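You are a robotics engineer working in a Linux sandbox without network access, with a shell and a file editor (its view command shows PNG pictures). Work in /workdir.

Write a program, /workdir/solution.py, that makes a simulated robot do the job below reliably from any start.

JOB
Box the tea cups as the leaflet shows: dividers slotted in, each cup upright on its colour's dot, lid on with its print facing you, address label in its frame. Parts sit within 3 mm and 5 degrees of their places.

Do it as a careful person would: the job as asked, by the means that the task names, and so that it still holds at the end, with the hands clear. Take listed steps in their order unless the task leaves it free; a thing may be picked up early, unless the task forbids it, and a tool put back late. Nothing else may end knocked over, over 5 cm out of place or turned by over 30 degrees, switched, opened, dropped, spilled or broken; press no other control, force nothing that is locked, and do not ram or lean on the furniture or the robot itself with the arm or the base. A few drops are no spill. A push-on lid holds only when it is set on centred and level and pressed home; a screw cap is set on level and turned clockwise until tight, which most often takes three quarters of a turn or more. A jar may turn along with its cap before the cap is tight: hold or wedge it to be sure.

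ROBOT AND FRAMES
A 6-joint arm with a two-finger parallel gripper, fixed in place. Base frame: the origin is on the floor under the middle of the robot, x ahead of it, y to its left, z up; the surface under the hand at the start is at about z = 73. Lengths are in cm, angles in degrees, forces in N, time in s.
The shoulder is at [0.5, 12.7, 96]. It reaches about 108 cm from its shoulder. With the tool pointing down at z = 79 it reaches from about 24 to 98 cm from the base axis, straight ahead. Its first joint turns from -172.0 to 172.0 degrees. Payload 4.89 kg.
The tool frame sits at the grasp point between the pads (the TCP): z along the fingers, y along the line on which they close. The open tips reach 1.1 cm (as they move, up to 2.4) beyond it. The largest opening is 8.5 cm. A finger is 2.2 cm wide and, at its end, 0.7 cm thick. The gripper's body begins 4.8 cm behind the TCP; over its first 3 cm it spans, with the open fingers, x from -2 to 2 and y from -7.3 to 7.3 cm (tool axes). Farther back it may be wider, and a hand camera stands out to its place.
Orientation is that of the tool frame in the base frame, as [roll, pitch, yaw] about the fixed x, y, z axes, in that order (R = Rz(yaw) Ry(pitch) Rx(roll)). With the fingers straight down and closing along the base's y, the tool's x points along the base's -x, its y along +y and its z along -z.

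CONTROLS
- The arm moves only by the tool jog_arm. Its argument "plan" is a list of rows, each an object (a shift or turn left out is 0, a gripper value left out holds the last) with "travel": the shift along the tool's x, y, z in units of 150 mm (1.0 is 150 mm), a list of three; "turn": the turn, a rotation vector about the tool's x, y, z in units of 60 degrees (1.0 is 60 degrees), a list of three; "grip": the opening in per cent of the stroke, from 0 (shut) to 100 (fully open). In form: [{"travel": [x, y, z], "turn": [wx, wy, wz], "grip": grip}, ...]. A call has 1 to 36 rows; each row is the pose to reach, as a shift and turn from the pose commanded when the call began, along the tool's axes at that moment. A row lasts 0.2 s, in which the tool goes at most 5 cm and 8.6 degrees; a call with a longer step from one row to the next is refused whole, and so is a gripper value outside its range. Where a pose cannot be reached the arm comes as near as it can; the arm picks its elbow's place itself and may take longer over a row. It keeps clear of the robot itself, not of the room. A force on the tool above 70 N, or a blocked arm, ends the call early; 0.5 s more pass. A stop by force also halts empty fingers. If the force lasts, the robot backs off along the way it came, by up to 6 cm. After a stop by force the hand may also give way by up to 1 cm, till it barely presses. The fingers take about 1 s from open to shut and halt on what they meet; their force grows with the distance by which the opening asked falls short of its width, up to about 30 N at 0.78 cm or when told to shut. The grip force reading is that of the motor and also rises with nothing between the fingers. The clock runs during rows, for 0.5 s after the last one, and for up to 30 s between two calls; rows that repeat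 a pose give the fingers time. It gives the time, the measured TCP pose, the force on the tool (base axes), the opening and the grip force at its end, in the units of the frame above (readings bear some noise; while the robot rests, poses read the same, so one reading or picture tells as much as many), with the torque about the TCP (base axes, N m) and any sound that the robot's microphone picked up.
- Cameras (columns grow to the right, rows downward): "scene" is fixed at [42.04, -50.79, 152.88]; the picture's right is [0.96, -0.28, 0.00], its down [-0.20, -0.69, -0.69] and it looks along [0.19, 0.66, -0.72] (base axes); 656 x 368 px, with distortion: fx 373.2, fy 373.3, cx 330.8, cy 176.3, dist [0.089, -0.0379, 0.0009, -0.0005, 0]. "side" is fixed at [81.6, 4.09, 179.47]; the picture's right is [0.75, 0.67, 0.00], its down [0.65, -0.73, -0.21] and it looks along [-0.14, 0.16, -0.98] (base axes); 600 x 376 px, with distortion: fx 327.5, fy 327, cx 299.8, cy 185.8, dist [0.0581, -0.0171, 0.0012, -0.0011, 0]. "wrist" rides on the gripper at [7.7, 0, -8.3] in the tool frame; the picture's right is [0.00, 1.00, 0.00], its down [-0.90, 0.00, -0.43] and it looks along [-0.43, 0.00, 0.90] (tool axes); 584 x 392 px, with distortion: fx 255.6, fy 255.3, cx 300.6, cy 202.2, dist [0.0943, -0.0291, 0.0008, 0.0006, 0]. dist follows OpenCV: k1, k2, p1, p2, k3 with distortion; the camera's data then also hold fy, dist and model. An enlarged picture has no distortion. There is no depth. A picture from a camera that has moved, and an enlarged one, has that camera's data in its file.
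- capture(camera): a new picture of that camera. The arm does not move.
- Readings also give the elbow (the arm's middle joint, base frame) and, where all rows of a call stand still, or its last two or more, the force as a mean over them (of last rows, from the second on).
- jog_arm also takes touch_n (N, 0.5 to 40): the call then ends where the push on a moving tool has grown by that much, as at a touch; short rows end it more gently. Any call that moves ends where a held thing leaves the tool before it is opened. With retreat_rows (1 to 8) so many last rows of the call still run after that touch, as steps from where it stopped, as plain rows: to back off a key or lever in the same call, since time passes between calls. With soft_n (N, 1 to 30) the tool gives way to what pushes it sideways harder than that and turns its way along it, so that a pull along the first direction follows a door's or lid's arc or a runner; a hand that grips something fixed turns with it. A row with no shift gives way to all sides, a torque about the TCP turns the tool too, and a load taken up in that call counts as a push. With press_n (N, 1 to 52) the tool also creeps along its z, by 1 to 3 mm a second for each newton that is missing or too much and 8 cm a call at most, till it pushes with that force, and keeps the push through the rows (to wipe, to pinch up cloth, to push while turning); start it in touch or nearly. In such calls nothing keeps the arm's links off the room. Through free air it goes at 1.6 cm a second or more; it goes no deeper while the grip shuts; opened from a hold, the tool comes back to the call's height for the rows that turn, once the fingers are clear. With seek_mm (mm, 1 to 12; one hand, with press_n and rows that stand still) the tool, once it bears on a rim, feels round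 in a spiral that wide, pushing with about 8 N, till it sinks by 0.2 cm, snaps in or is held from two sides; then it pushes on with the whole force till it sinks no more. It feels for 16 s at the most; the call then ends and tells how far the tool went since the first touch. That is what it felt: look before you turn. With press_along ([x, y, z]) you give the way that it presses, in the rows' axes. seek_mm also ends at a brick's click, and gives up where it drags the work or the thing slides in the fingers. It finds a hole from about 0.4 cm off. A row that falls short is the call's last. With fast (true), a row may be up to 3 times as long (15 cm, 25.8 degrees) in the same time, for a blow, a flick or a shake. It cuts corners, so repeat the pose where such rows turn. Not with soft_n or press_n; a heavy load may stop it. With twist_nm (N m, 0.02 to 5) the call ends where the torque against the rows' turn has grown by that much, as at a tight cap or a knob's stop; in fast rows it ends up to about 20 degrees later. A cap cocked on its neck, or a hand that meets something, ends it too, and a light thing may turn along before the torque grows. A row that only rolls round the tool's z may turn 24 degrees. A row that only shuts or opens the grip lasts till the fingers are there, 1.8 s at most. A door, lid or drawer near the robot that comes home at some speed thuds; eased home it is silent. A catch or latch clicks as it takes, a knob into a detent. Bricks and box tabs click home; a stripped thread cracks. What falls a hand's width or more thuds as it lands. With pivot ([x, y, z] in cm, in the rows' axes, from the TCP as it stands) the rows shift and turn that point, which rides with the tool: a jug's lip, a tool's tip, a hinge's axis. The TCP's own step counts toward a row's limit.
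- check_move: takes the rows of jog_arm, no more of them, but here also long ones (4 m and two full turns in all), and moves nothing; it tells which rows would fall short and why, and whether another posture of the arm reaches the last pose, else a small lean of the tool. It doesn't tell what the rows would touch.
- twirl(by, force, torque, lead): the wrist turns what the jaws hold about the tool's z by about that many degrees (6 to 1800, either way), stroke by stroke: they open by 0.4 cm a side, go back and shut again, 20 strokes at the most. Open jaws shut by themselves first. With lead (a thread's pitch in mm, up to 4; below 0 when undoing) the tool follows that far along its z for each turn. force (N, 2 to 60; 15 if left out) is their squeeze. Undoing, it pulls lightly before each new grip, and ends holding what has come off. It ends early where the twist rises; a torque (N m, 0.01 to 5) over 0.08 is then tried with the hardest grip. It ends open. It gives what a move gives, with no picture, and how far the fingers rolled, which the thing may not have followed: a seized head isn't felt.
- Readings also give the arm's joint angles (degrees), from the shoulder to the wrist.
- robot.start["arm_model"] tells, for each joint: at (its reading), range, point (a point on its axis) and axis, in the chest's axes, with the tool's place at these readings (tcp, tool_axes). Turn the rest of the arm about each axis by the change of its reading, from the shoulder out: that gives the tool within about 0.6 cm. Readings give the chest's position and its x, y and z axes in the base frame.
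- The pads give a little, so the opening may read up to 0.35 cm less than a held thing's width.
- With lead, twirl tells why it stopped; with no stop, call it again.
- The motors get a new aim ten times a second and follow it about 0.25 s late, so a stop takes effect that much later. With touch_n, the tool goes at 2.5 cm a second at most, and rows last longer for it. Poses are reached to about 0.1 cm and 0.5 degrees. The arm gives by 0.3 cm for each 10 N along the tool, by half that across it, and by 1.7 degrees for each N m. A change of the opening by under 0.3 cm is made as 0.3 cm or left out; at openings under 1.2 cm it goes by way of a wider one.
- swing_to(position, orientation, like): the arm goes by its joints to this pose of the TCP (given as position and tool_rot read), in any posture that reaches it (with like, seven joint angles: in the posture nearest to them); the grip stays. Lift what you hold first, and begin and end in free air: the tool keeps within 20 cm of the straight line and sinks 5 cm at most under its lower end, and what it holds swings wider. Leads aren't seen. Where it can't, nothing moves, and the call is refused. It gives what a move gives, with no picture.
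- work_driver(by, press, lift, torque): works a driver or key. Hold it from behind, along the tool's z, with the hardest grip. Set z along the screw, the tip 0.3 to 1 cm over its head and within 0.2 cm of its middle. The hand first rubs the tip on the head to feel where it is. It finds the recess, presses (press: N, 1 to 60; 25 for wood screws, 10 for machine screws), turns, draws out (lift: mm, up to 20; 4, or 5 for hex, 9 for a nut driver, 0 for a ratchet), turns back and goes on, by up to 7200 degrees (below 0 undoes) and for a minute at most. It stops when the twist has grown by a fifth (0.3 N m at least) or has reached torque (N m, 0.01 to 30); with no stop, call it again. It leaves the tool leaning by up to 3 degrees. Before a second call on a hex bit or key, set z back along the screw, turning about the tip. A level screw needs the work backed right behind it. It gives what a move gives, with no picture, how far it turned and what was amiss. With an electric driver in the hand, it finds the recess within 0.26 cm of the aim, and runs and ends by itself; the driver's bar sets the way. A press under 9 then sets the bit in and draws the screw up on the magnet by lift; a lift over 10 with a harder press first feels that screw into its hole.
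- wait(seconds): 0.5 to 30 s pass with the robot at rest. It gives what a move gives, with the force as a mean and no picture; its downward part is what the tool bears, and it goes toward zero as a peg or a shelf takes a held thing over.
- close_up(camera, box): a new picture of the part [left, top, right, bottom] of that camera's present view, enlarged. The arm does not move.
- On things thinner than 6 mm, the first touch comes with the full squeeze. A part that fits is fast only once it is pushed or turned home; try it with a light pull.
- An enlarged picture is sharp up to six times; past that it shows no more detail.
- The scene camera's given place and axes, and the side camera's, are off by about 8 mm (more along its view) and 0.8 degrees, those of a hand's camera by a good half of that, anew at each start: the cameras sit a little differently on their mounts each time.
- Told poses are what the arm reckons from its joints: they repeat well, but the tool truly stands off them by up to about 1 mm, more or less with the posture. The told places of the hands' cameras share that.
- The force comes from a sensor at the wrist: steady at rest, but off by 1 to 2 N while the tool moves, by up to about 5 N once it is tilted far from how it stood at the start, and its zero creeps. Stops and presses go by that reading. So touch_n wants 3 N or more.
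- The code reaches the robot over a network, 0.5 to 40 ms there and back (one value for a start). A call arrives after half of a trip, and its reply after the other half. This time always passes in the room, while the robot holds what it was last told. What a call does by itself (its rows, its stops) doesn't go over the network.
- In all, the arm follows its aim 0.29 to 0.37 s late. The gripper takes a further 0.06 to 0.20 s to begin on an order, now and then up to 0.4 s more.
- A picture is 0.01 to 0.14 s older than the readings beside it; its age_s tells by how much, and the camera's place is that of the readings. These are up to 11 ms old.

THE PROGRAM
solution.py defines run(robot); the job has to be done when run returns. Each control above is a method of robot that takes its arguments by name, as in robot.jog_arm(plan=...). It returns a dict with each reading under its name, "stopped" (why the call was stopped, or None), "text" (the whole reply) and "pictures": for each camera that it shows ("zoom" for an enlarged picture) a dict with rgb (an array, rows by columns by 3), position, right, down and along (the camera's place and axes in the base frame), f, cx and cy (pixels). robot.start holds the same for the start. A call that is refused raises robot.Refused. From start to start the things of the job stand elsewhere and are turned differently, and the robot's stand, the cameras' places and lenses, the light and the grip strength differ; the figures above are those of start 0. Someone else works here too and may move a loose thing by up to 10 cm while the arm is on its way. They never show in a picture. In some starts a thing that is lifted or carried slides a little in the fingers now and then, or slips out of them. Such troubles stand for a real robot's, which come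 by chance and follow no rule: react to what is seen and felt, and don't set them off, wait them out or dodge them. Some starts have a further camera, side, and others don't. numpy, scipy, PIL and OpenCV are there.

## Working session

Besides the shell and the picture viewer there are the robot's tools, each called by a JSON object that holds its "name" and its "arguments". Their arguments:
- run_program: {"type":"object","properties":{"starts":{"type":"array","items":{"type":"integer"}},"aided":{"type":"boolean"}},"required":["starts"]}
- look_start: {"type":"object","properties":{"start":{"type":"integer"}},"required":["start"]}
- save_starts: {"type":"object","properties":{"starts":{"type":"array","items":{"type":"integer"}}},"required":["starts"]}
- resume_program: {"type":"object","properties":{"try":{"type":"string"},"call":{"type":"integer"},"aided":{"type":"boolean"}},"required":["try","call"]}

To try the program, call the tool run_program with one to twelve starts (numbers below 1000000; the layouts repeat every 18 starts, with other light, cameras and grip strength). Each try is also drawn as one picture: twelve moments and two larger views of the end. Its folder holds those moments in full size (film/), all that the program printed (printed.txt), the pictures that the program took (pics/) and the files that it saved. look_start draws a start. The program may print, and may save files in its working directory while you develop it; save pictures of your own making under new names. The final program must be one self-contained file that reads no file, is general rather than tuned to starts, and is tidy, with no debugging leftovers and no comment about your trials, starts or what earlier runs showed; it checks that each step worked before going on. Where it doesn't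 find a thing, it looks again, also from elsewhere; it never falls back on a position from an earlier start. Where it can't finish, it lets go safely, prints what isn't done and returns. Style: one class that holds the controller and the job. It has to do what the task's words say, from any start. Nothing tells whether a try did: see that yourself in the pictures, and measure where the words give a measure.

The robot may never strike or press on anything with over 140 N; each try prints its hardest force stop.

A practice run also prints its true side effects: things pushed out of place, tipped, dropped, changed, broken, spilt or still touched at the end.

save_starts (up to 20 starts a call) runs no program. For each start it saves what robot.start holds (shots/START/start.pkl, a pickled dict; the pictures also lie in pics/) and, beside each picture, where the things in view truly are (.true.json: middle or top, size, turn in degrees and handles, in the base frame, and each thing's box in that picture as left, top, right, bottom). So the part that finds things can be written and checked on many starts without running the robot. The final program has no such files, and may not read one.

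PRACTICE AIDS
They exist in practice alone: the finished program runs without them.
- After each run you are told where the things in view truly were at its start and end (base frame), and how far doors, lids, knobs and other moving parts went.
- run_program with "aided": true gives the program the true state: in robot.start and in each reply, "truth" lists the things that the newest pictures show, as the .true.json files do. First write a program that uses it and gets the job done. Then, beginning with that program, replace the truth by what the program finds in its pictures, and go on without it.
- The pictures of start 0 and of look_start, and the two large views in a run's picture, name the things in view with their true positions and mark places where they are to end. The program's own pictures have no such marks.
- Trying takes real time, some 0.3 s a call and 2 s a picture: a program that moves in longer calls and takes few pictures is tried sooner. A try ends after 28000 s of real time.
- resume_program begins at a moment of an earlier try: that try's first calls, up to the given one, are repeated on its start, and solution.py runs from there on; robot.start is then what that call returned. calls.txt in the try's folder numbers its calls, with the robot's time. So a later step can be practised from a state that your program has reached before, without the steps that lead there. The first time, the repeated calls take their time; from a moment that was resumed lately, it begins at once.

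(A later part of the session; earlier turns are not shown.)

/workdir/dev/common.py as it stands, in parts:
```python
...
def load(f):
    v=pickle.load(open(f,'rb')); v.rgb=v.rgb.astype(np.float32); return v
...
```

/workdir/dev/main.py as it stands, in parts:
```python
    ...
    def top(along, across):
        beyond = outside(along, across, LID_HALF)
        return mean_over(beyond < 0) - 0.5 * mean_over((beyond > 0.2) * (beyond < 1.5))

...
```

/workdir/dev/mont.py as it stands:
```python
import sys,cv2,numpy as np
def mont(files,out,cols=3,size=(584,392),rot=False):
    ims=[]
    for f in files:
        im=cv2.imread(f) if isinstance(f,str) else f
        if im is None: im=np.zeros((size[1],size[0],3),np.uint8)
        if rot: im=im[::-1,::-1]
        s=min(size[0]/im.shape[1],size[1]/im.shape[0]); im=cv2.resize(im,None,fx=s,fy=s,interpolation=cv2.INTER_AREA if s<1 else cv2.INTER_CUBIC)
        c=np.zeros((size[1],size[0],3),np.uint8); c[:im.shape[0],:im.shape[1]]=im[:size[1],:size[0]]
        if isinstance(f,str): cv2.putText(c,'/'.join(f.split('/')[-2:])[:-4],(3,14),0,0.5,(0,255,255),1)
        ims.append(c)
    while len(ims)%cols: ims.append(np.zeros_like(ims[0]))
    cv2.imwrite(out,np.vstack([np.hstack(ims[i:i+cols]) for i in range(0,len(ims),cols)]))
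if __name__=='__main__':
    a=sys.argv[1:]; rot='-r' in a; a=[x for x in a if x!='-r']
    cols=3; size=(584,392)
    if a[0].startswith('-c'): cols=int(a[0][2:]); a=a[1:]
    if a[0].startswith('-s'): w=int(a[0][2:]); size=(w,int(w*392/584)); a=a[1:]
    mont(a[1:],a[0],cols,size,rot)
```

```bash
cd /workdir && grep -n "label" dev/src_old1/30_job.py | head -40; echo; sed -n '/def take_label/,/^    # -----.*job/p' dev/src_old1/30_job.py; cat dev/build.sh dev/log.py dev/full.py dev/util.py; ls dev runs
```

```text
275:    # ---------------------------------------------------------------- the label
277:    def take_label(self):
278:        def label_in(views):
279:            label = find_label(views, self.on_table([-4, 0, LABEL_HEIGHT]), (26, 44))
280:            return label if label.score > 0.7 else None
282:        label = self.label or self.search(label_in, "the label")
283:        view = self.look_at(label.place, 17, 0, 20, 4)
284:        label = find_label([view], label.place, 12)
285:        label = fit_level([view], rectangle(LABEL_HALF), label, (0.3, 0.12), paper_edge)
286:        along = turn(Z, label.yaw) @ X
287:        axes = pinching(label.yaw, 45)
288:        place = label.place - along * (LABEL_HALF[0] - 1.7) + Z * 0.95 - axes[:, 2] * tip_reach(0)
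297:    def stick_label(self):
298:        self.take_label()
331:        self.label = find_label(views, self.on_table([-4, 0, LABEL_HEIGHT]), (26, 44))
335:        self.stick_label()

    def take_label(self):
        def label_in(views):
            label = find_label(views, self.on_table([-4, 0, LABEL_HEIGHT]), (26, 44))
            return label if label.score > 0.7 else None

        label = self.label or self.search(label_in, "the label")
        view = self.look_at(label.place, 17, 0, 20, 4)
        label = find_label([view], label.place, 12)
        label = fit_level([view], rectangle(LABEL_HALF), label, (0.3, 0.12), paper_edge)
        along = turn(Z, label.yaw) @ X
        axes = pinching(label.yaw, 45)
        place = label.place - along * (LABEL_HALF[0] - 1.7) + Z * 0.95 - axes[:, 2] * tip_reach(0)
        self.travel(place - axes[:, 2] * 3, axes, 20, 4.4)
        self.move(place, step=0.7, rest=1)
        self.look()
        self.set_jaws(0)
        self.look()
        self.move(place + Z * 5, step=0.8)
        self.look()

    def stick_label(self):
        self.take_label()
        along = turn(Z, self.lid.yaw) @ X
        middle = self.lid.place + along * FRAME_AT
        axes = pinching(self.lid.yaw, 62)
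        strip, overlap = 2 * LABEL_HALF[0] / 3, 0.55

        def holding(*angles):
            hinge = middle + along * LABEL_HALF[0] + sum(turn(Z, self.lid.yaw) @ turn(Y, a) @ X * -strip for a in angles)
            return hinge - axes[:, 2] * (tip_reach(0) + strip - overlap)

        self.travel(holding(62, 62) + Z * 0.8, axes, 24, step=3)
        for angles in ((45, 51), (30, 41), (15, 31), (0, 21), (0, 11), (0, 1)):
            self.move(holding(*angles), step=0.3, rest=1)
            self.look()
        self.follow([(self.aim - axes[:, 1] * t, axes) for t in (0, 0.2, 0.45, 0.7, 0.7, 0.7)], 1.4)
        self.look()
        self.move(self.aim - axes[:, 2] * 1.4, step=0.15, rest=1)
        self.look()
        self.move(self.aim + Z * 3, step=0.5)
        self.look_at(middle, 15, 0, 20)
        for t in (strip, 0, -strip):
            place = middle + along * t + Z * tip_reach(0)
            self.travel(place + Z * 0.6, facing(self.box_yaw), 11.5, 0)
            self.lower(place - Z * 0.5, step=0.3)
            self.press(10)
        self.look_at(middle, 15, 0, 20)

    # ---------------------------------------------------------------- the job
#!/bin/bash
cat /workdir/src/*.py > /workdir/dev/main.py
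cat /workdir/dev/main.py "$@" > /workdir/solution.py
python3 -m py_compile /workdir/solution.py


# ---- debug harness
import pickle, sys, traceback
_n=[0]; _log=open('log.txt','w')
def _f(x):
    if isinstance(x,np.ndarray): return str(np.round(x,2).tolist()) if x.size<=4 else ('R%s'%np.round(Rotation.from_matrix(x).as_euler('xyz',degrees=True)).tolist() if x.shape==(3,3) else 'arr')
    if isinstance(x,(float,np.floating)): return '%.2f'%x
    if isinstance(x,SimpleNamespace): return 'view' if hasattr(x,'rgb') else '{'+' '.join(k+'='+_f(v) for k,v in vars(x).items())+'}'
    if isinstance(x,(list,tuple)): return '['+' '.join(map(_f,x))+']'
    if callable(x): return 'fn'
    return str(x)
def L(*a): print(*a,file=_log,flush=True)
class _Counting:
    def __init__(s,r,n0=0): s.r=r; s.start=r.start; s.Refused=r.Refused; s.n=n0
    def __getattr__(s,k):
        f=getattr(s.r,k)
        def g(**kw):
            out=f(**kw); s.n+=1
            if k=='jog_arm':
                L('    #%d'%s.n,'t',out['t'],len(kw['plan']),{a:b for a,b in kw.items() if a!='plan'} or '',out['position'],out['tool_rot'],'F',out.get('mean force',out['ft_force']),'M',out['moment'],'o',out['opening'],out['finger_force'],(out['stopped'] or '')[:110],*[l for l in out['text'].split('\n') if any(w in l for w in ('sound','heard','short','thud','click'))])
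            return out
        return g
def _wrap(name,save=False):
    f=getattr(CupBoxer,name)
    def g(s,*a,**k):
        L('>',name,*map(_f,a),'#%d'%s.robot.n)
        if save: pickle.dump({k:v for k,v in vars(s).items() if k not in ('robot','views')},open('state%d.pkl'%s.robot.n,'wb'))
        try: out=f(s,*a,**k)
        except Trouble as e:
            L('!!',name,e)
            if not getattr(e,'told',0): print('!!',name,'#%d'%s.robot.n,str(e)[:150]); e.told=1
            raise
        if name.endswith('is_home') and not out: print('!! not home',name,'#%d'%s.robot.n)
        if out is not None and name not in('survey',): L('<',name,_f(out))
        if name=='survey': [L('   <',_f(x)) for x in s.cups+s.dividers+[s.lid,s.label,s.leaflet]]
        if name=='find_box': L('<',_f(s.box),_f(s.box_yaw),s.mount.round(2),s.balance.round(2),s.dot_colours)
        return out
    setattr(CupBoxer,name,g)
def _wrapf(name):
    f=globals()[name]
    def g(*a,**k):
        out=f(*a,**k); L('  =',name,_f(out)); return out
    globals()[name]=g
_look=CupBoxer.look
def look(s,*a,**k):
    v=_look(s,*a,**k); who=sys._getframe(1); 
    while who.f_code.co_name in ('look_at','<listcomp>','g'): who=who.f_back
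    who=who.f_code.co_name; L('  look',who,'#%d'%s.robot.n)
    if who not in ('calibrate','find_box'):
        w=SimpleNamespace(**vars(v)); w.rgb=np.clip(v.rgb,0,255).astype(np.uint8); w.tool=s.pose(); n='v%03d_%s'%(s.robot.n,who)
        pickle.dump(w,open(n+'.pkl','wb'))
    return v
CupBoxer.look=look
exec(open('/workdir/dev/hooks.py').read())
_run=run
def run(robot): _run(_Counting(robot))

import pickle, os
def say(j,tag=''):
    r=j.reading
    print(tag,'t',r['t'],r['position'],r['tool_rot'],'F',r.get('mean force',r['ft_force']),'M',r['moment'],'o',r['opening'],r['finger_force'],r['stopped'],r.get('sound',''))
def keep(j,name='state.pkl'):
    pickle.dump(dict((k,v) for k,v in vars(j).items() if k not in('robot',)),open(name,'wb'))
def restore(robot,path):
    j=CupBoxer(robot); st=pickle.load(open(path,'rb')); st.pop('reading',None); a,b=st.pop('aim'),st.pop('aim_axes'); j.__dict__.update(st)
    if np.linalg.norm(a-j.aim)<0.2: j.aim,j.aim_axes=a,b
    return j
def snap(j,name,cam='wrist'):
    p=j.robot.capture(camera=cam)['pictures'][cam]; cv2.imwrite(name+'.png',p['rgb'][...,::-1]); v=make_view(p,j.mount if cam=='wrist' else np.zeros(6)); pickle.dump(v,open(name+'.pkl','wb')); return v
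def zoom(j,name,view,P,half,cam='wrist'):
    u,v=project(view,P); h=half/((P-view.place)@view.axes[:,2])*view.focal[0]; H,W=view.rgb.shape[:2]
    box=[int(max(0,u-h)),int(max(0,v-h*H/W)),int(min(W,u+h)),int(min(H,v+h*H/W))]
    p=j.robot.close_up(camera=cam,box=box)['pictures']['zoom']; cv2.imwrite(name+'.png',p['rgb'][...,::-1]); v=make_view(p,j.mount if cam=='wrist' else np.zeros(6)); pickle.dump(v,open(name+'.pkl','wb')); return v
def szoom(j,name,P,half,cam='scene'):
    return zoom(j,name,make_view(j.robot.start['pictures'][cam]) if 'pictures' in j.robot.start and cam in j.robot.start['pictures'] else make_view(j.robot.capture(camera=cam)['pictures'][cam]),np.array(P,float),half,cam)
def slant(az,elev,flip=False):
    az,e=np.radians([az,elev]); z=np.array([np.cos(az)*np.cos(e),np.sin(az)*np.cos(e),-np.sin(e)])
    y=np.array([np.cos(az)*np.sin(e),np.sin(az)*np.sin(e),np.cos(e)])*(-1 if flip else 1)
    return np.array([np.cross(y,z),y,z]).T
class Eye:
    def __init__(s,j):
        s.j=j; s.sv=make_view(j.robot.capture(camera='scene')['pictures']['scene']); s.w=j.look()
    def wview(s):
        p,R=s.j.pose(); v=SimpleNamespace(**vars(s.w)); c,t=np.cos(np.radians(25.4)),np.sin(np.radians(25.4))
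        v.place=p+R@CAMERA_AT; v.axes=R@np.array([[0,1,0],[-c,0,-t],[-t,0,c]]).T; return v
    def __call__(s,n,P,hw=6,hs=7,scene=True):
        P=np.array(P,float); say(s.j,n); zoom(s.j,n+'w',s.wview(),P,hw)
        if scene: zoom(s.j,n+'s',s.sv,P,hs,'scene')
dev:
ba.py
base.py
build.sh
cam.py
collect.py
common.py
data.py
e1.py
e2.py
e3.py
e4.py
e5.py
fix0.npy
full.py
hooks.py
log.py
m2.py
m3.py
m4.py
m5.py
m6.py
main.py
meas.py
mont.py
pk.py
src_old1
t1.py
t2.py
t3.py
t4.py
t5.py
t6.py
t7.py
t8.py
util.py

runs:
002_start0
003_start0
004_start0
005_start0
006_start0
007_start0
008_start0
009_start0
009_start10
009_start5
010_start12
010_start13
010_start15
010_start17
010_start2
010_start4
010_start8
011_start0
012_start0
013_start0
014_start0
015_start0
016_start0
017_start0
017_start12
017_start5
017_start8
018_start0
018_start10
018_start12
018_start15
018_start4
018_start5
```

```bash
cd /workdir && cat dev/common.py dev/data.py dev/t8.py dev/pk.py; cat dev/hooks.py
```

```text
from main import *
import pickle,glob,re,json
from mont import mont
def load(f):
    v=pickle.load(open(f,'rb')); v.rgb=v.rgb.astype(np.float32); return v
def bgr(a): return np.ascontiguousarray(np.clip(a,0,255).astype(np.uint8)[...,::-1])
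def state(f):
    j=CupBoxer.__new__(CupBoxer); j.__dict__.update(pickle.load(open(f,'rb'))); return j
def surveys(run):
    txt=open(f'/workdir/runs/{run}/log.txt').read(); out=[]
    for l in txt.split('\n'):
        if l.startswith('> survey'): out.append([])
        m=re.match(r'  look survey #(\d+)',l)
        if m: out[-1].append(int(m[1]))
    return out
def last_state(run,before=1e9):
    fs=[f for f in glob.glob(f'/workdir/runs/{run}/state[0-9]*.pkl') if int(f.split('state')[1][:-4])<=before]
    return state(max(fs,key=lambda f:int(f.split('state')[1][:-4])))
def views(run,ns,who='survey'): return [load(f'/workdir/runs/{run}/v{n:03d}_{who}.pkl') for n in ns]
from main import *
import pickle,json,glob
from mont import mont
def truth(i):
    T={}
    for c in ['scene','side','wrist']:
        for t in json.load(open(f'/workdir/shots/{i%18}/pics/000_{c}.true.json'))['things']: T[(t['name'],tuple(t['centre']))]=t
    return list(T.values())
def sets():
    for f in sorted(glob.glob('/workdir/runs/*/data.pkl')):
        i=int(f.split('start')[1].split('/')[0]); st,V=pickle.load(open(f,'rb'))
        j=CupBoxer.__new__(CupBoxer); j.__dict__.update(st)
        for v in V.values(): v.rgb=v.rgb.astype(np.float32); v.opening=8.5
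        g=np.median(np.concatenate([(v.rgb/(v.rgb.mean(-1,keepdims=True)+1))[::4,::4].reshape(-1,3) for v in V.values()]),0)
        for v in V.values(): v.rgb=(v.rgb/g).astype(np.float32)
        yield i,j,V,truth(i)
def bgr(a): return np.ascontiguousarray(np.clip(a,0,255).astype(np.uint8)[...,::-1])
from common import *
import time
cases=[('018_start0',(91,40.2),-154),('018_start12',(68.8,52.5),-116),('018_start4',(59.7,42.1),-41)]
for run,P,_ in cases:
    txt=open(f'../runs/{run}/log.txt').read()
    slip=int(re.findall(r'#(\d+) .*left the tool',txt)[-1])
    for ns in [s for s in surveys(run) if s[0]>slip][:3]:
        wide=len(ns)>8; V=views(run,ns); j=last_state(run)
        half=np.array([40, 56] if wide else [31, 46])
        j.cups=j.upright_cups(V,j.on_table([-2,0,0]),half)
        t=time.time(); C=find_fallen_cups(V,j.on_table([-2,0,CUP_RADIUS]),half)
        C=[c for c in C if j.clearance(c[0]-Z*0.5)>1.2]
        print(run,wide,len(C),round(time.time()-t,1),len(j.cups))
        for p,y,s in C[:4]:
            t=time.time(); c=fit_fallen_cup(V,p,y); m=c.place-c.axis*3.1
            print('  ','*' if flat(p[:2]-P)<2 else ' ',p.round(1)[:2],y,round(s,2),'->',m.round(2),c.axis.round(2),c.colour,round(c.share,2),round(time.time()-t,1))
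import sys,pickle,cv2,numpy as np
sys.path.insert(0,'/workdir/dev')
from mont import mont
a=sys.argv[1:]; cols=3; size=(584,392)
if a[0].startswith('-c'): cols=int(a[0][2:]); a=a[1:]
if a[0].startswith('-s'): w=int(a[0][2:]); size=(w,int(w*392/584)); a=a[1:]
ims=[]
for f in a[1:]:
    v=pickle.load(open(f,'rb')); im=np.ascontiguousarray(np.clip(v.rgb,0,255).astype(np.uint8)[...,::-1])
    cv2.putText(im,f.split('/')[-1][:-4],(3,14),0,0.5,(0,255,255),1); ims.append(im)
mont(ims,a[0],cols,size)
for _k in ('slot_divider','pack_cup','close_lid','stick_label'):
    if hasattr(CupBoxer,_k): _wrap(_k,True)
for _k in ('find_box','survey','take_cup','put_cup','plan_cup_grip','set_cup_aside','lower','measure_lid','take_label','stand_clear','note_cups','push_down','divider_is_home','cup_is_home','lid_is_home','label_is_home','slide_in','fallen_cups'):
    if hasattr(CupBoxer,_k): _wrap(_k)
for _k in ('measure_divider','fit_level','fit_lid','fit_cup'):
    if _k in globals(): _wrapf(_k)
```

```bash
cd /workdir && cat dev/e4.py; echo ------; cat dev/e5.py; ls runs/016_start0 runs/015_start0 runs/014_start0 | head -120; ls runs/018_start10 | tail -30
```

```text
def run(robot):
    j=restore(robot,'/workdir/runs/013_start0/state.pkl'); T=j.table; eye=Eye(j)
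    top=T+8.13; C=at_height(j.box,top)+[0,-8.3,0]; u=-Y; e=62; R=slant(-90,e); l=2.6; over=0.4
    far=C+u*3.9
    def tcp(hinge): return hinge-R[:,2]*(2.4+l-over)
    def shape(t3):
        f=lambda a:[a[1]-t3-a[0]*np.cos(np.radians(t3)), e-a[1]-a[0]*(np.cos(np.radians(t3))+np.cos(np.radians(a[1])))]
        return least_squares(f,[10,30]).x[1]
    def hinge(t3,t2): return far+sum(l*(-u*np.cos(np.radians(t))+Z*np.sin(np.radians(t))) for t in (t3,t2))
    j.travel(tcp(hinge(e,e))+Z*0.6,R,T+24); eye('a',C+Z*1.5)
    for n,t3 in zip('bcde',(45,30,15,0)):
        j.move(tcp(hinge(t3,shape(t3))),step=.3,rest=2); eye(n,C+Z)
    j.move(tcp(hinge(0,11)),step=.2,rest=2); eye('f',C+Z)
    j.move(tcp(hinge(0,1)),step=.2,rest=2); eye('g',C+Z); keep(j)
    p=j.aim.copy()
    j.follow([(p+R[:,1]*t,R) for t in (0,.2,.45,.7,.7,.7)],1.4); eye('h',C+Z)
    for n,d in zip('ijk',(.3,.6,1.2)):
        j.move(p+R[:,1]*.7-R[:,2]*d,step=.1,rest=2); eye(n,C+Z)
    j.move(j.aim+Z*3,step=.3); eye('l',C+Z)
------
def run(robot):
    j=restore(robot,'/workdir/runs/014_start0/state.pkl'); T=j.table; eye=Eye(j)
    top=T+8.13; C=np.array([72.2,4.1,top])
    def view(n):
        v=j.look_at(C,15,0,25); zoom(j,n,v,C,5.5); szoom(j,n+'s',C,6)
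    view('a')
    R=facing(0)
    for n,dy in zip('bcd',(-2.6,0,2.6)):
        p=C+[0,dy,2.4]
        j.travel(p+Z*.5,R,T+15,0)
        j.move(p-Z*.5,step=.3,touch_n=4,free=False); say(j,'touch')
        j.move(rest=8,press_n=10,free=False); say(j,'press')
        j.move(j.aim+Z*3); view(n)
runs/014_start0:
as.pkl
as.png
aw.pkl
aw.png
bs.pkl
bs.png
bw.pkl
bw.png
calls.txt
cs.pkl
cs.png
cw.pkl
cw.png
ds.pkl
ds.png
dw.pkl
dw.png
es.pkl
es.png
ew.pkl
ew.png
film
film.png
fs.pkl
fs.png
fw.pkl
fw.png
gs.pkl
gs.png
gw.pkl
gw.png
hs.pkl
hs.png
hw.pkl
hw.png
is.pkl
is.png
iw.pkl
iw.png
js.pkl
js.png
jw.pkl
jw.png
ks.pkl
ks.png
kw.pkl
kw.png
ls.pkl
ls.png
lw.pkl
lw.png
pics
printed.txt
solution.py
state.pkl

runs/015_start0:
a.pkl
a.png
as.pkl
as.png
b.pkl
b.png
bs.pkl
bs.png
c.pkl
c.png
calls.txt
cs.pkl
cs.png
d.pkl
d.png
ds.pkl
ds.png
film
film.png
pics
printed.txt
solution.py

runs/016_start0:
calls.txt
film
film.png
log.txt
pics
printed.txt
solution.py
state100.pkl
state114.pkl
state120.pkl
state134.pkl
state148.pkl
state162.pkl
state176.pkl
state32.pkl
state45.pkl
state59.pkl
state74.pkl
state87.pkl
v018_survey.pkl
v020_survey.pkl
v022_survey.pkl
v024_survey.pkl
v026_survey.pkl
v028_survey.pkl
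v030_survey.pkl
v032_survey.pkl
v034_slot_divider.pkl
v038_slot_divider.pkl
v041_slot_divider.pkl
v045_slot_divider.pkl
v048_slot_divider.pkl
v052_slot_divider.pkl
v055_slot_divider.pkl
v059_slot_divider.pkl
v061_slot_divider.pkl
v065_slot_divider.pkl
v068_slot_divider.pkl
v228_cup_is_home.pkl
v230_take_cup.pkl
v232_take_cup.pkl
v241_take_cup.pkl
v243_take_cup.pkl
v253_cup_is_home.pkl
v255_take_cup.pkl
v257_take_cup.pkl
v267_cup_is_home.pkl
v269_take_cup.pkl
v271_take_cup.pkl
v280_take_cup.pkl
v282_take_cup.pkl
v292_cup_is_home.pkl
v294_take_cup.pkl
v296_take_cup.pkl
v306_cup_is_home.pkl
v308_take_cup.pkl
v310_take_cup.pkl
v319_take_cup.pkl
v321_take_cup.pkl
v330_cup_is_home.pkl
v332_measure_lid.pkl
v334_measure_lid.pkl
v336_measure_lid.pkl
v338_close_lid.pkl
v343_close_lid.pkl
v356_measure_lid.pkl
v358_measure_lid.pkl
v360_measure_lid.pkl
```

```bash
cd /workdir && tail -30 runs/018_start10/log.txt | cut -c1-220; tail -5 runs/018_start10/calls.txt; python3 - <<'E'
import json
T=json.load(open('/workdir/shots/0/pics/000_scene.true.json'))
for t in T['things']:
    if 'cup' not in t['name']: print(t)
print([k for k in T])
E
```

```text
    #351 t 712.5 18 {'touch_n': 4} [82.67, 17.03, 84.34] [-179.8, -0.9, -90.1] F [-0.5, 0.2, 0.1] M [-0.2, -0.14, 0.01] o 1.36 26.2 stopped in row 18: the force on the tool changed by as much as was asked; the commanded 
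< lower 0.28
    #352 t 713.9 4 {'press_n': 15} [82.68, 17.03, 84.34] [-179.8, -0.9, -90.1] F [-3.3, -0.13, 10.83] M [-0.06, 0.04, 0.01] o 1.36 27.2 
    #353 t 716.6 3  [82.68, 17.03, 84.34] [-179.8, -0.9, -90.1] F [-0.44, 0.02, 0.39] M [0.04, -0.07, 0.0] o 4.4 0.1 
    #354 t 718.1 4  [82.65, 16.99, 88.11] [-179.8, -0.9, -90.1] F [-0.6, 0.5, -0.1] M [-0.07, -0.06, -0.01] o 4.4 0.0 
> lid_is_home #354
> measure_lid [82.6, 16.98, 81.12] #354
    #355 t 721.5 14  [85.93, 17.02, 97.24] [-180.0, -12.0, -179.7] F [0.1, 0.0, 0.3] M [0.01, 0.01, 0.01] o 8.53 0.0 
  look measure_lid #356
    #357 t 724.4 7  [86.51, 2.32, 88.58] [180.0, -18.2, -179.7] F [0.1, 0.3, 0.5] M [-0.02, 0.03, 0.05] o 8.53 0.1 
  look measure_lid #358
    #359 t 726.5 7  [86.22, 14.32, 88.61] [180.0, -18.2, -179.7] F [0.6, 0.1, 0.9] M [0.01, 0.07, 0.04] o 8.53 0.0 
  look measure_lid #360
  = fit_lid {place=[82.68, 17.03, 81.1] axes=R[1.0, -1.0, -90.0] yaw=-90.13 share=0.96}
< measure_lid {place=[82.68, 17.03, 81.1] axes=R[1.0, -1.0, -90.0] yaw=-90.13 share=0.96}
> push_down [82.6, 25.4, 81.12] 12 #360
    #361 t 728.8 8  [82.62, 25.49, 86.71] [179.9, -0.1, -134.8] F [-0.3, -0.1, 0.0] M [0.01, -0.06, -0.01] o 0.0 20.0 
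> lower [82.6, 25.4, 82.72] 12 0.30 #361
    #362 t 732.4 14 {'touch_n': 12} [82.64, 25.41, 83.49] [179.9, 0.0, -134.9] F [0.0, 0.2, 1.8] M [0.0, -0.08, 0.0] o 0.0 17.1 stopped in row 14: the force on the tool changed by as much as was asked; the commanded pose
< lower 0.77
< push_down -0.03
> push_down [82.59, 8.56, 81.12] 12 #362
    #363 t 734.4 7  [82.57, 8.57, 86.7] [179.9, 0.0, -134.9] F [-0.7, 0.2, 0.2] M [-0.04, -0.08, -0.01] o 0.0 20.0 
> lower [82.59, 8.56, 82.72] 12 0.30 #363
    #364 t 738.1 14 {'touch_n': 12} [82.58, 8.6, 83.47] [179.9, -0.1, -134.9] F [-0.4, 0.1, 2.2] M [-0.02, -0.06, 0.0] o 0.0 17.3 stopped in row 14: the force on the tool changed by as much as was asked; the commanded po
< lower 0.75
< push_down -0.05
< lid_is_home True
> stand_clear #364
    #365 t 740.1 7  [82.53, 8.6, 88.94] [179.9, -0.1, -134.9] F [-0.2, 0.0, -0.1] M [-0.02, -0.03, -0.01] o 0.0 20.0 
361 728.8 s jog_arm
362 732.4 s jog_arm
363 734.4 s jog_arm
364 738.1 s jog_arm
365 740.1 s jog_arm
{'name': 'long divider', 'centre': [55.0, 18.0, 75.5], 'size': [25.0, 0.3, 4.0], 'yaw': -90.0, 'tilt': 0, 'foot_top_z': [73.5, 77.4], 'box': [290, 156, 314, 229]}
{'name': 'short divider', 'centre': [67.5, -12.0, 75.5], 'size': [10.3, 0.3, 4.0], 'yaw': -90.0, 'tilt': 0, 'foot_top_z': [73.5, 77.5], 'box': [376, 247, 397, 295]}
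{'name': 'short divider', 'centre': [72.0, -12.0, 75.5], 'size': [10.3, 0.3, 4.0], 'yaw': -90.0, 'tilt': 0, 'foot_top_z': [73.5, 77.5], 'box': [393, 243, 416, 289]}
{'name': 'short divider', 'centre': [76.5, -12.0, 75.5], 'size': [10.3, 0.3, 4.0], 'yaw': -90.0, 'tilt': 0, 'foot_top_z': [73.5, 77.5], 'box': [409, 239, 434, 284]}
{'name': 'short divider', 'centre': [81.0, -12.0, 75.5], 'size': [10.3, 0.3, 4.0], 'yaw': -90.0, 'tilt': 0, 'foot_top_z': [73.5, 77.5], 'box': [426, 234, 452, 280]}
{'name': 'gift box lid', 'centre': [55.2, -13.0, 77.8], 'size': [26.6, 11.9, 9.6], 'yaw': -84.0, 'tilt': 0, 'foot_top_z': [73.0, 82.6], 'box': [289, 224, 392, 365]}
['time_s', 'things']
```

```bash
cd /workdir && mkdir -p v && python3 - <<'E'
import sys; sys.path.insert(0,'dev')
from mont import mont
import cv2
ims=[cv2.imread(f'runs/014_start0/{n}s.png') for n in 'aceghl']+[cv2.imread(f'runs/014_start0/{n}w.png') for n in 'agl']
mont(ims,'v/m.png',3,(520,330))
E
ls runs/013_start0 | head -60; cat dev/e3.py
```

```text
as.pkl
as.png
aw.pkl
aw.png
bs.pkl
bs.png
bw.pkl
bw.png
calls.txt
cs.pkl
cs.png
cw.pkl
cw.png
ds.pkl
ds.png
dw.pkl
dw.png
es.pkl
es.png
ew.pkl
ew.png
film
film.png
fs.pkl
fs.png
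fw.pkl
fw.png
gs.pkl
gs.png
gw.pkl
gw.png
hs.pkl
hs.png
hw.pkl
hw.png
is.pkl
is.png
iw.pkl
iw.png
pics
printed.txt
solution.py
state.pkl
top.pkl
top.png
def run(robot):
    j=restore(robot,'/workdir/runs/012_start0/state.pkl'); T=j.table; eye=Eye(j)
    v=j.look_at(np.array([76.3,-23,76.6]),16,0,25); zoom(j,'top',v,np.array([76.3,-23,76.6]),7)
    R=slant(0,45)
    tip=np.array([72.4+0.9,-23.0,76.65+0.5]); tcp=tip-R[:,2]*2.4
    j.travel(tcp-R[:,2]*3-X*1,R,T+20,3.5); eye('a',tip+X)
    j.move(tcp,step=.7,rest=2); eye('b',tip+X)
    j.set_jaws(2.0); eye('c',tip+X)
    j.set_jaws(1.2); eye('d',tip+X)
    j.set_jaws(0); eye('e',tip+X)
    j.move(tcp+Z*2,step=.5,rest=2); eye('f',tip+X+Z)
    j.move(tcp+Z*8,step=1,rest=2); eye('g',tip+X*2+Z*6); keep(j)
    R=slant(-125,-20); 
    j.travel([62,-25,110],slant(-90,40),110)
    j.move([55,-32,118],slant(-110,0)); eye('h',j.aim+j.aim_axes[:,2]*5)
    j.move([55,-32,118],slant(-110,0)@turn(Z,-130)); eye('i',j.aim+j.aim_axes[:,2]*5)
```

View /workdir/v/m.png

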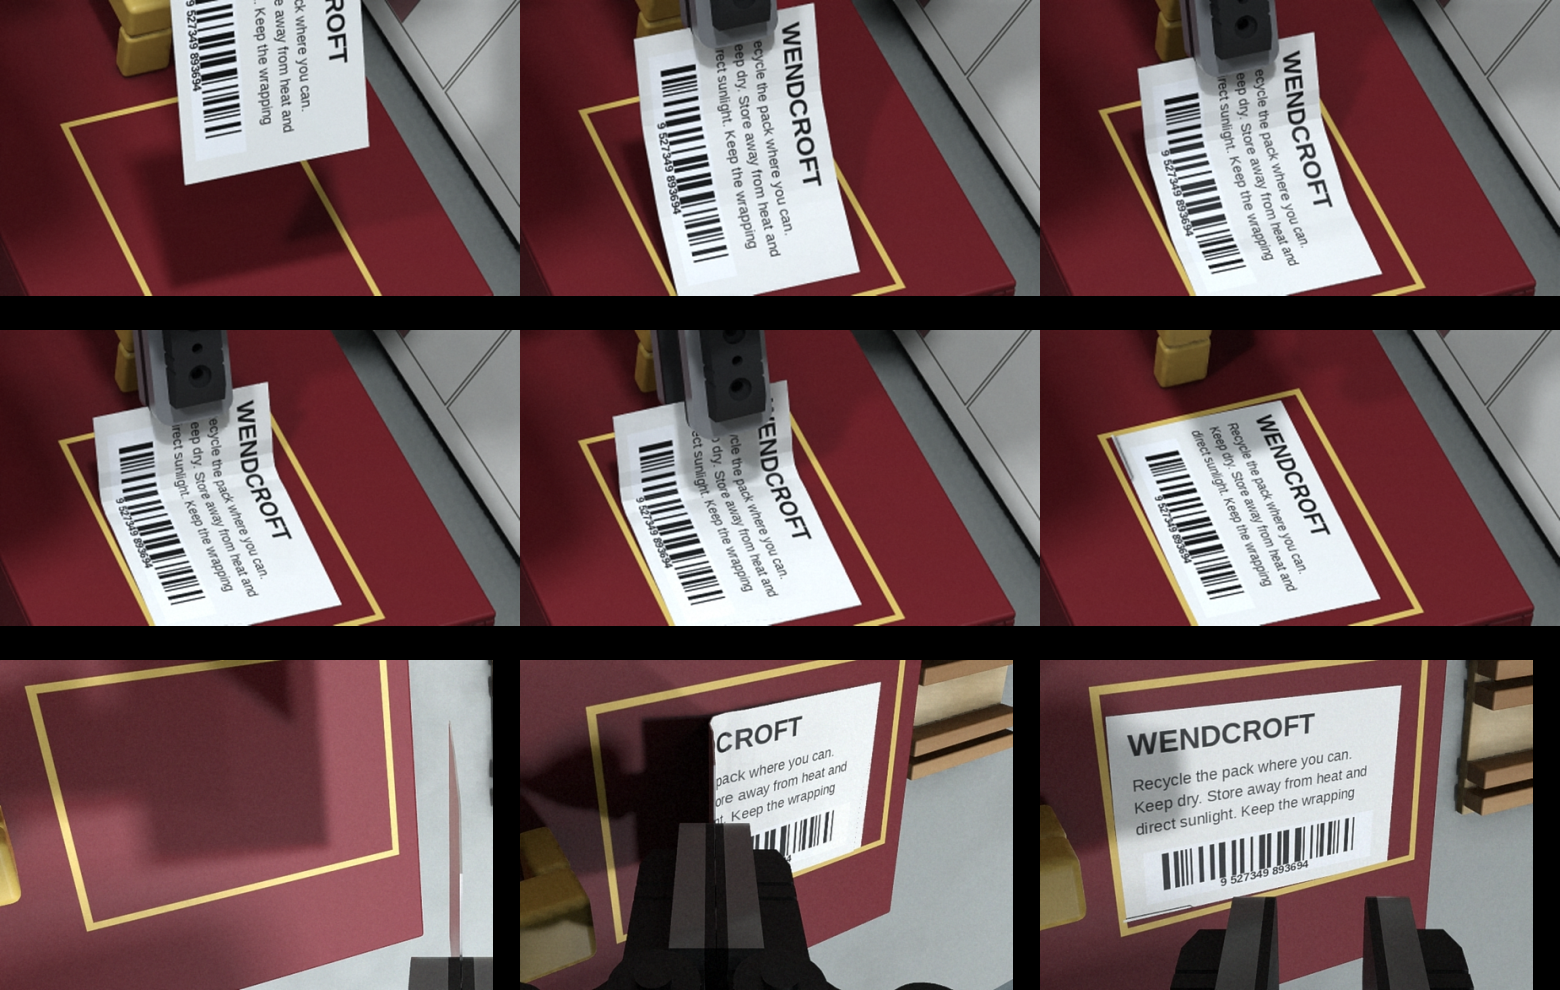

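```bash
cd /workdir && python3 - <<'E'
import sys; sys.path.insert(0,'dev')
from mont import mont
import cv2
ims=[cv2.imread(f'runs/013_start0/top.png')]+[cv2.imread(f'runs/013_start0/{n}s.png') for n in 'bcdef']+[cv2.imread(f'runs/013_start0/{n}w.png') for n in 'bde']
mont(ims,'v/m.png',3,(520,330))
E
cat runs/013_start0/printed.txt | cut -c1-200; cat runs/014_start0/printed.txt | cut -c1-200; grep -h -A3 -B0 "label" shots/0/pics/000_side.true.json | head -40
```

```text
a t 174.8 [68.57, -22.98, 80.99] [135.1, 0.0, 90.2] F [1.9, -3.1, -1.2] M [0.31, 0.17, 0.34] o 3.52 0.1 None 
b t 177.1 [71.65, -22.99, 78.88] [135.2, 0.0, 90.2] F [2.11, -3.55, -1.19] M [0.35, 0.2, 0.4] o 3.52 0.0 None 
c t 178.8 [71.64, -23.02, 78.82] [135.2, 0.0, 90.2] F [2.21, -3.23, -1.11] M [0.31, 0.26, 0.33] o 2.03 0.1 None 
d t 180.4 [71.64, -23.02, 78.81] [135.2, 0.0, 90.2] F [2.45, -3.52, -1.09] M [0.33, 0.2, 0.35] o 1.25 0.2 None 
e t 181.9 [71.64, -23.02, 78.98] [134.9, 0.0, 90.2] F [2.37, -3.47, 0.78] M [0.29, 0.18, 0.26] o 0.13 23.4 None 
f t 183.8 [71.59, -22.99, 80.83] [135.2, 0.0, 90.2] F [2.79, -2.74, -2.01] M [0.25, 0.2, 0.27] o 0.03 22.4 None 
g t 186.4 [71.66, -22.99, 86.82] [135.2, 0.0, 90.2] F [2.27, -3.12, -2.06] M [0.3, 0.11, 0.34] o 0.03 22.3 None 
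h t 192.7 [56.55, -30.55, 116.28] [99.3, 1.6, -15.8] F [-4.8, -3.8, -7.1] M [-0.94, 0.17, 0.42] o 0.03 22.5 None 
i t 194.3 [56.2, -30.97, 116.51] [99.7, 23.6, -12.4] F [-4.8, -4.9, -6.2] M [-0.81, 0.16, 0.36] o 0.03 22.8 None 
a t 196.4 [72.58, 4.78, 94.74] [151.6, -0.5, -1.9] F [0.2, -0.2, -1.9] M [-0.14, 0.05, -0.03] o 0.03 23.6 None 
b t 201.6 [72.43, 5.53, 89.01] [151.6, -0.5, -1.9] F [-0.18, -0.55, -1.82] M [-0.06, 0.0, 0.01] o 0.03 22.4 None 
c t 203.5 [72.43, 6.24, 88.08] [151.6, -0.5, -1.9] F [-0.56, -0.78, -1.65] M [-0.06, -0.04, 0.02] o 0.03 22.0 None 
d t 205.4 [72.47, 6.77, 87.1] [151.6, -0.5, -1.9] F [-0.37, -0.54, -1.83] M [-0.12, -0.04, 0.02] o 0.03 22.2 None 
e t 207.4 [72.46, 7.08, 86.1] [151.6, -0.5, -1.9] F [-0.41, -0.67, -1.4] M [0.02, -0.02, 0.02] o 0.03 22.9 None 
f t 209.1 [72.5, 7.21, 85.61] [151.7, -0.5, -1.9] F [-0.32, -0.44, -2.06] M [-0.01, -0.02, 0.02] o 0.03 22.5 None 
g t 210.8 [72.49, 7.26, 85.16] [151.7, -0.5, -1.9] F [-0.1, 0.11, -1.72] M [-0.12, 0.05, -0.01] o 0.03 22.9 None 
h t 212.7 [72.44, 6.76, 85.54] [151.8, 0.0, 0.2] F [0.05, -0.25, -2.41] M [-0.14, -0.02, -0.01] o 1.41 0.0 None 
i t 214.5 [72.46, 6.86, 85.75] [151.8, 0.0, 0.2] F [-0.57, -1.01, -2.24] M [-0.05, 0.0, 0.01] o 1.41 0.1 None 
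j t 216.2 [72.47, 6.94, 86.04] [151.8, 0.0, 0.2] F [-0.07, -0.74, -2.79] M [-0.07, 0.04, -0.03] o 1.41 0.0 None 
k t 218.5 [72.56, 7.2, 86.55] [151.8, 0.0, 0.2] F [-0.39, -0.88, -2.26] M [-0.04, -0.04, 0.02] o 1.41 0.0 None 
l t 221.2 [72.53, 7.2, 89.51] [151.8, 0.0, 0.2] F [-0.4, -1.2, -2.5] M [-0.05, -0.03, -0.02] o 1.41 0.1 None 
```

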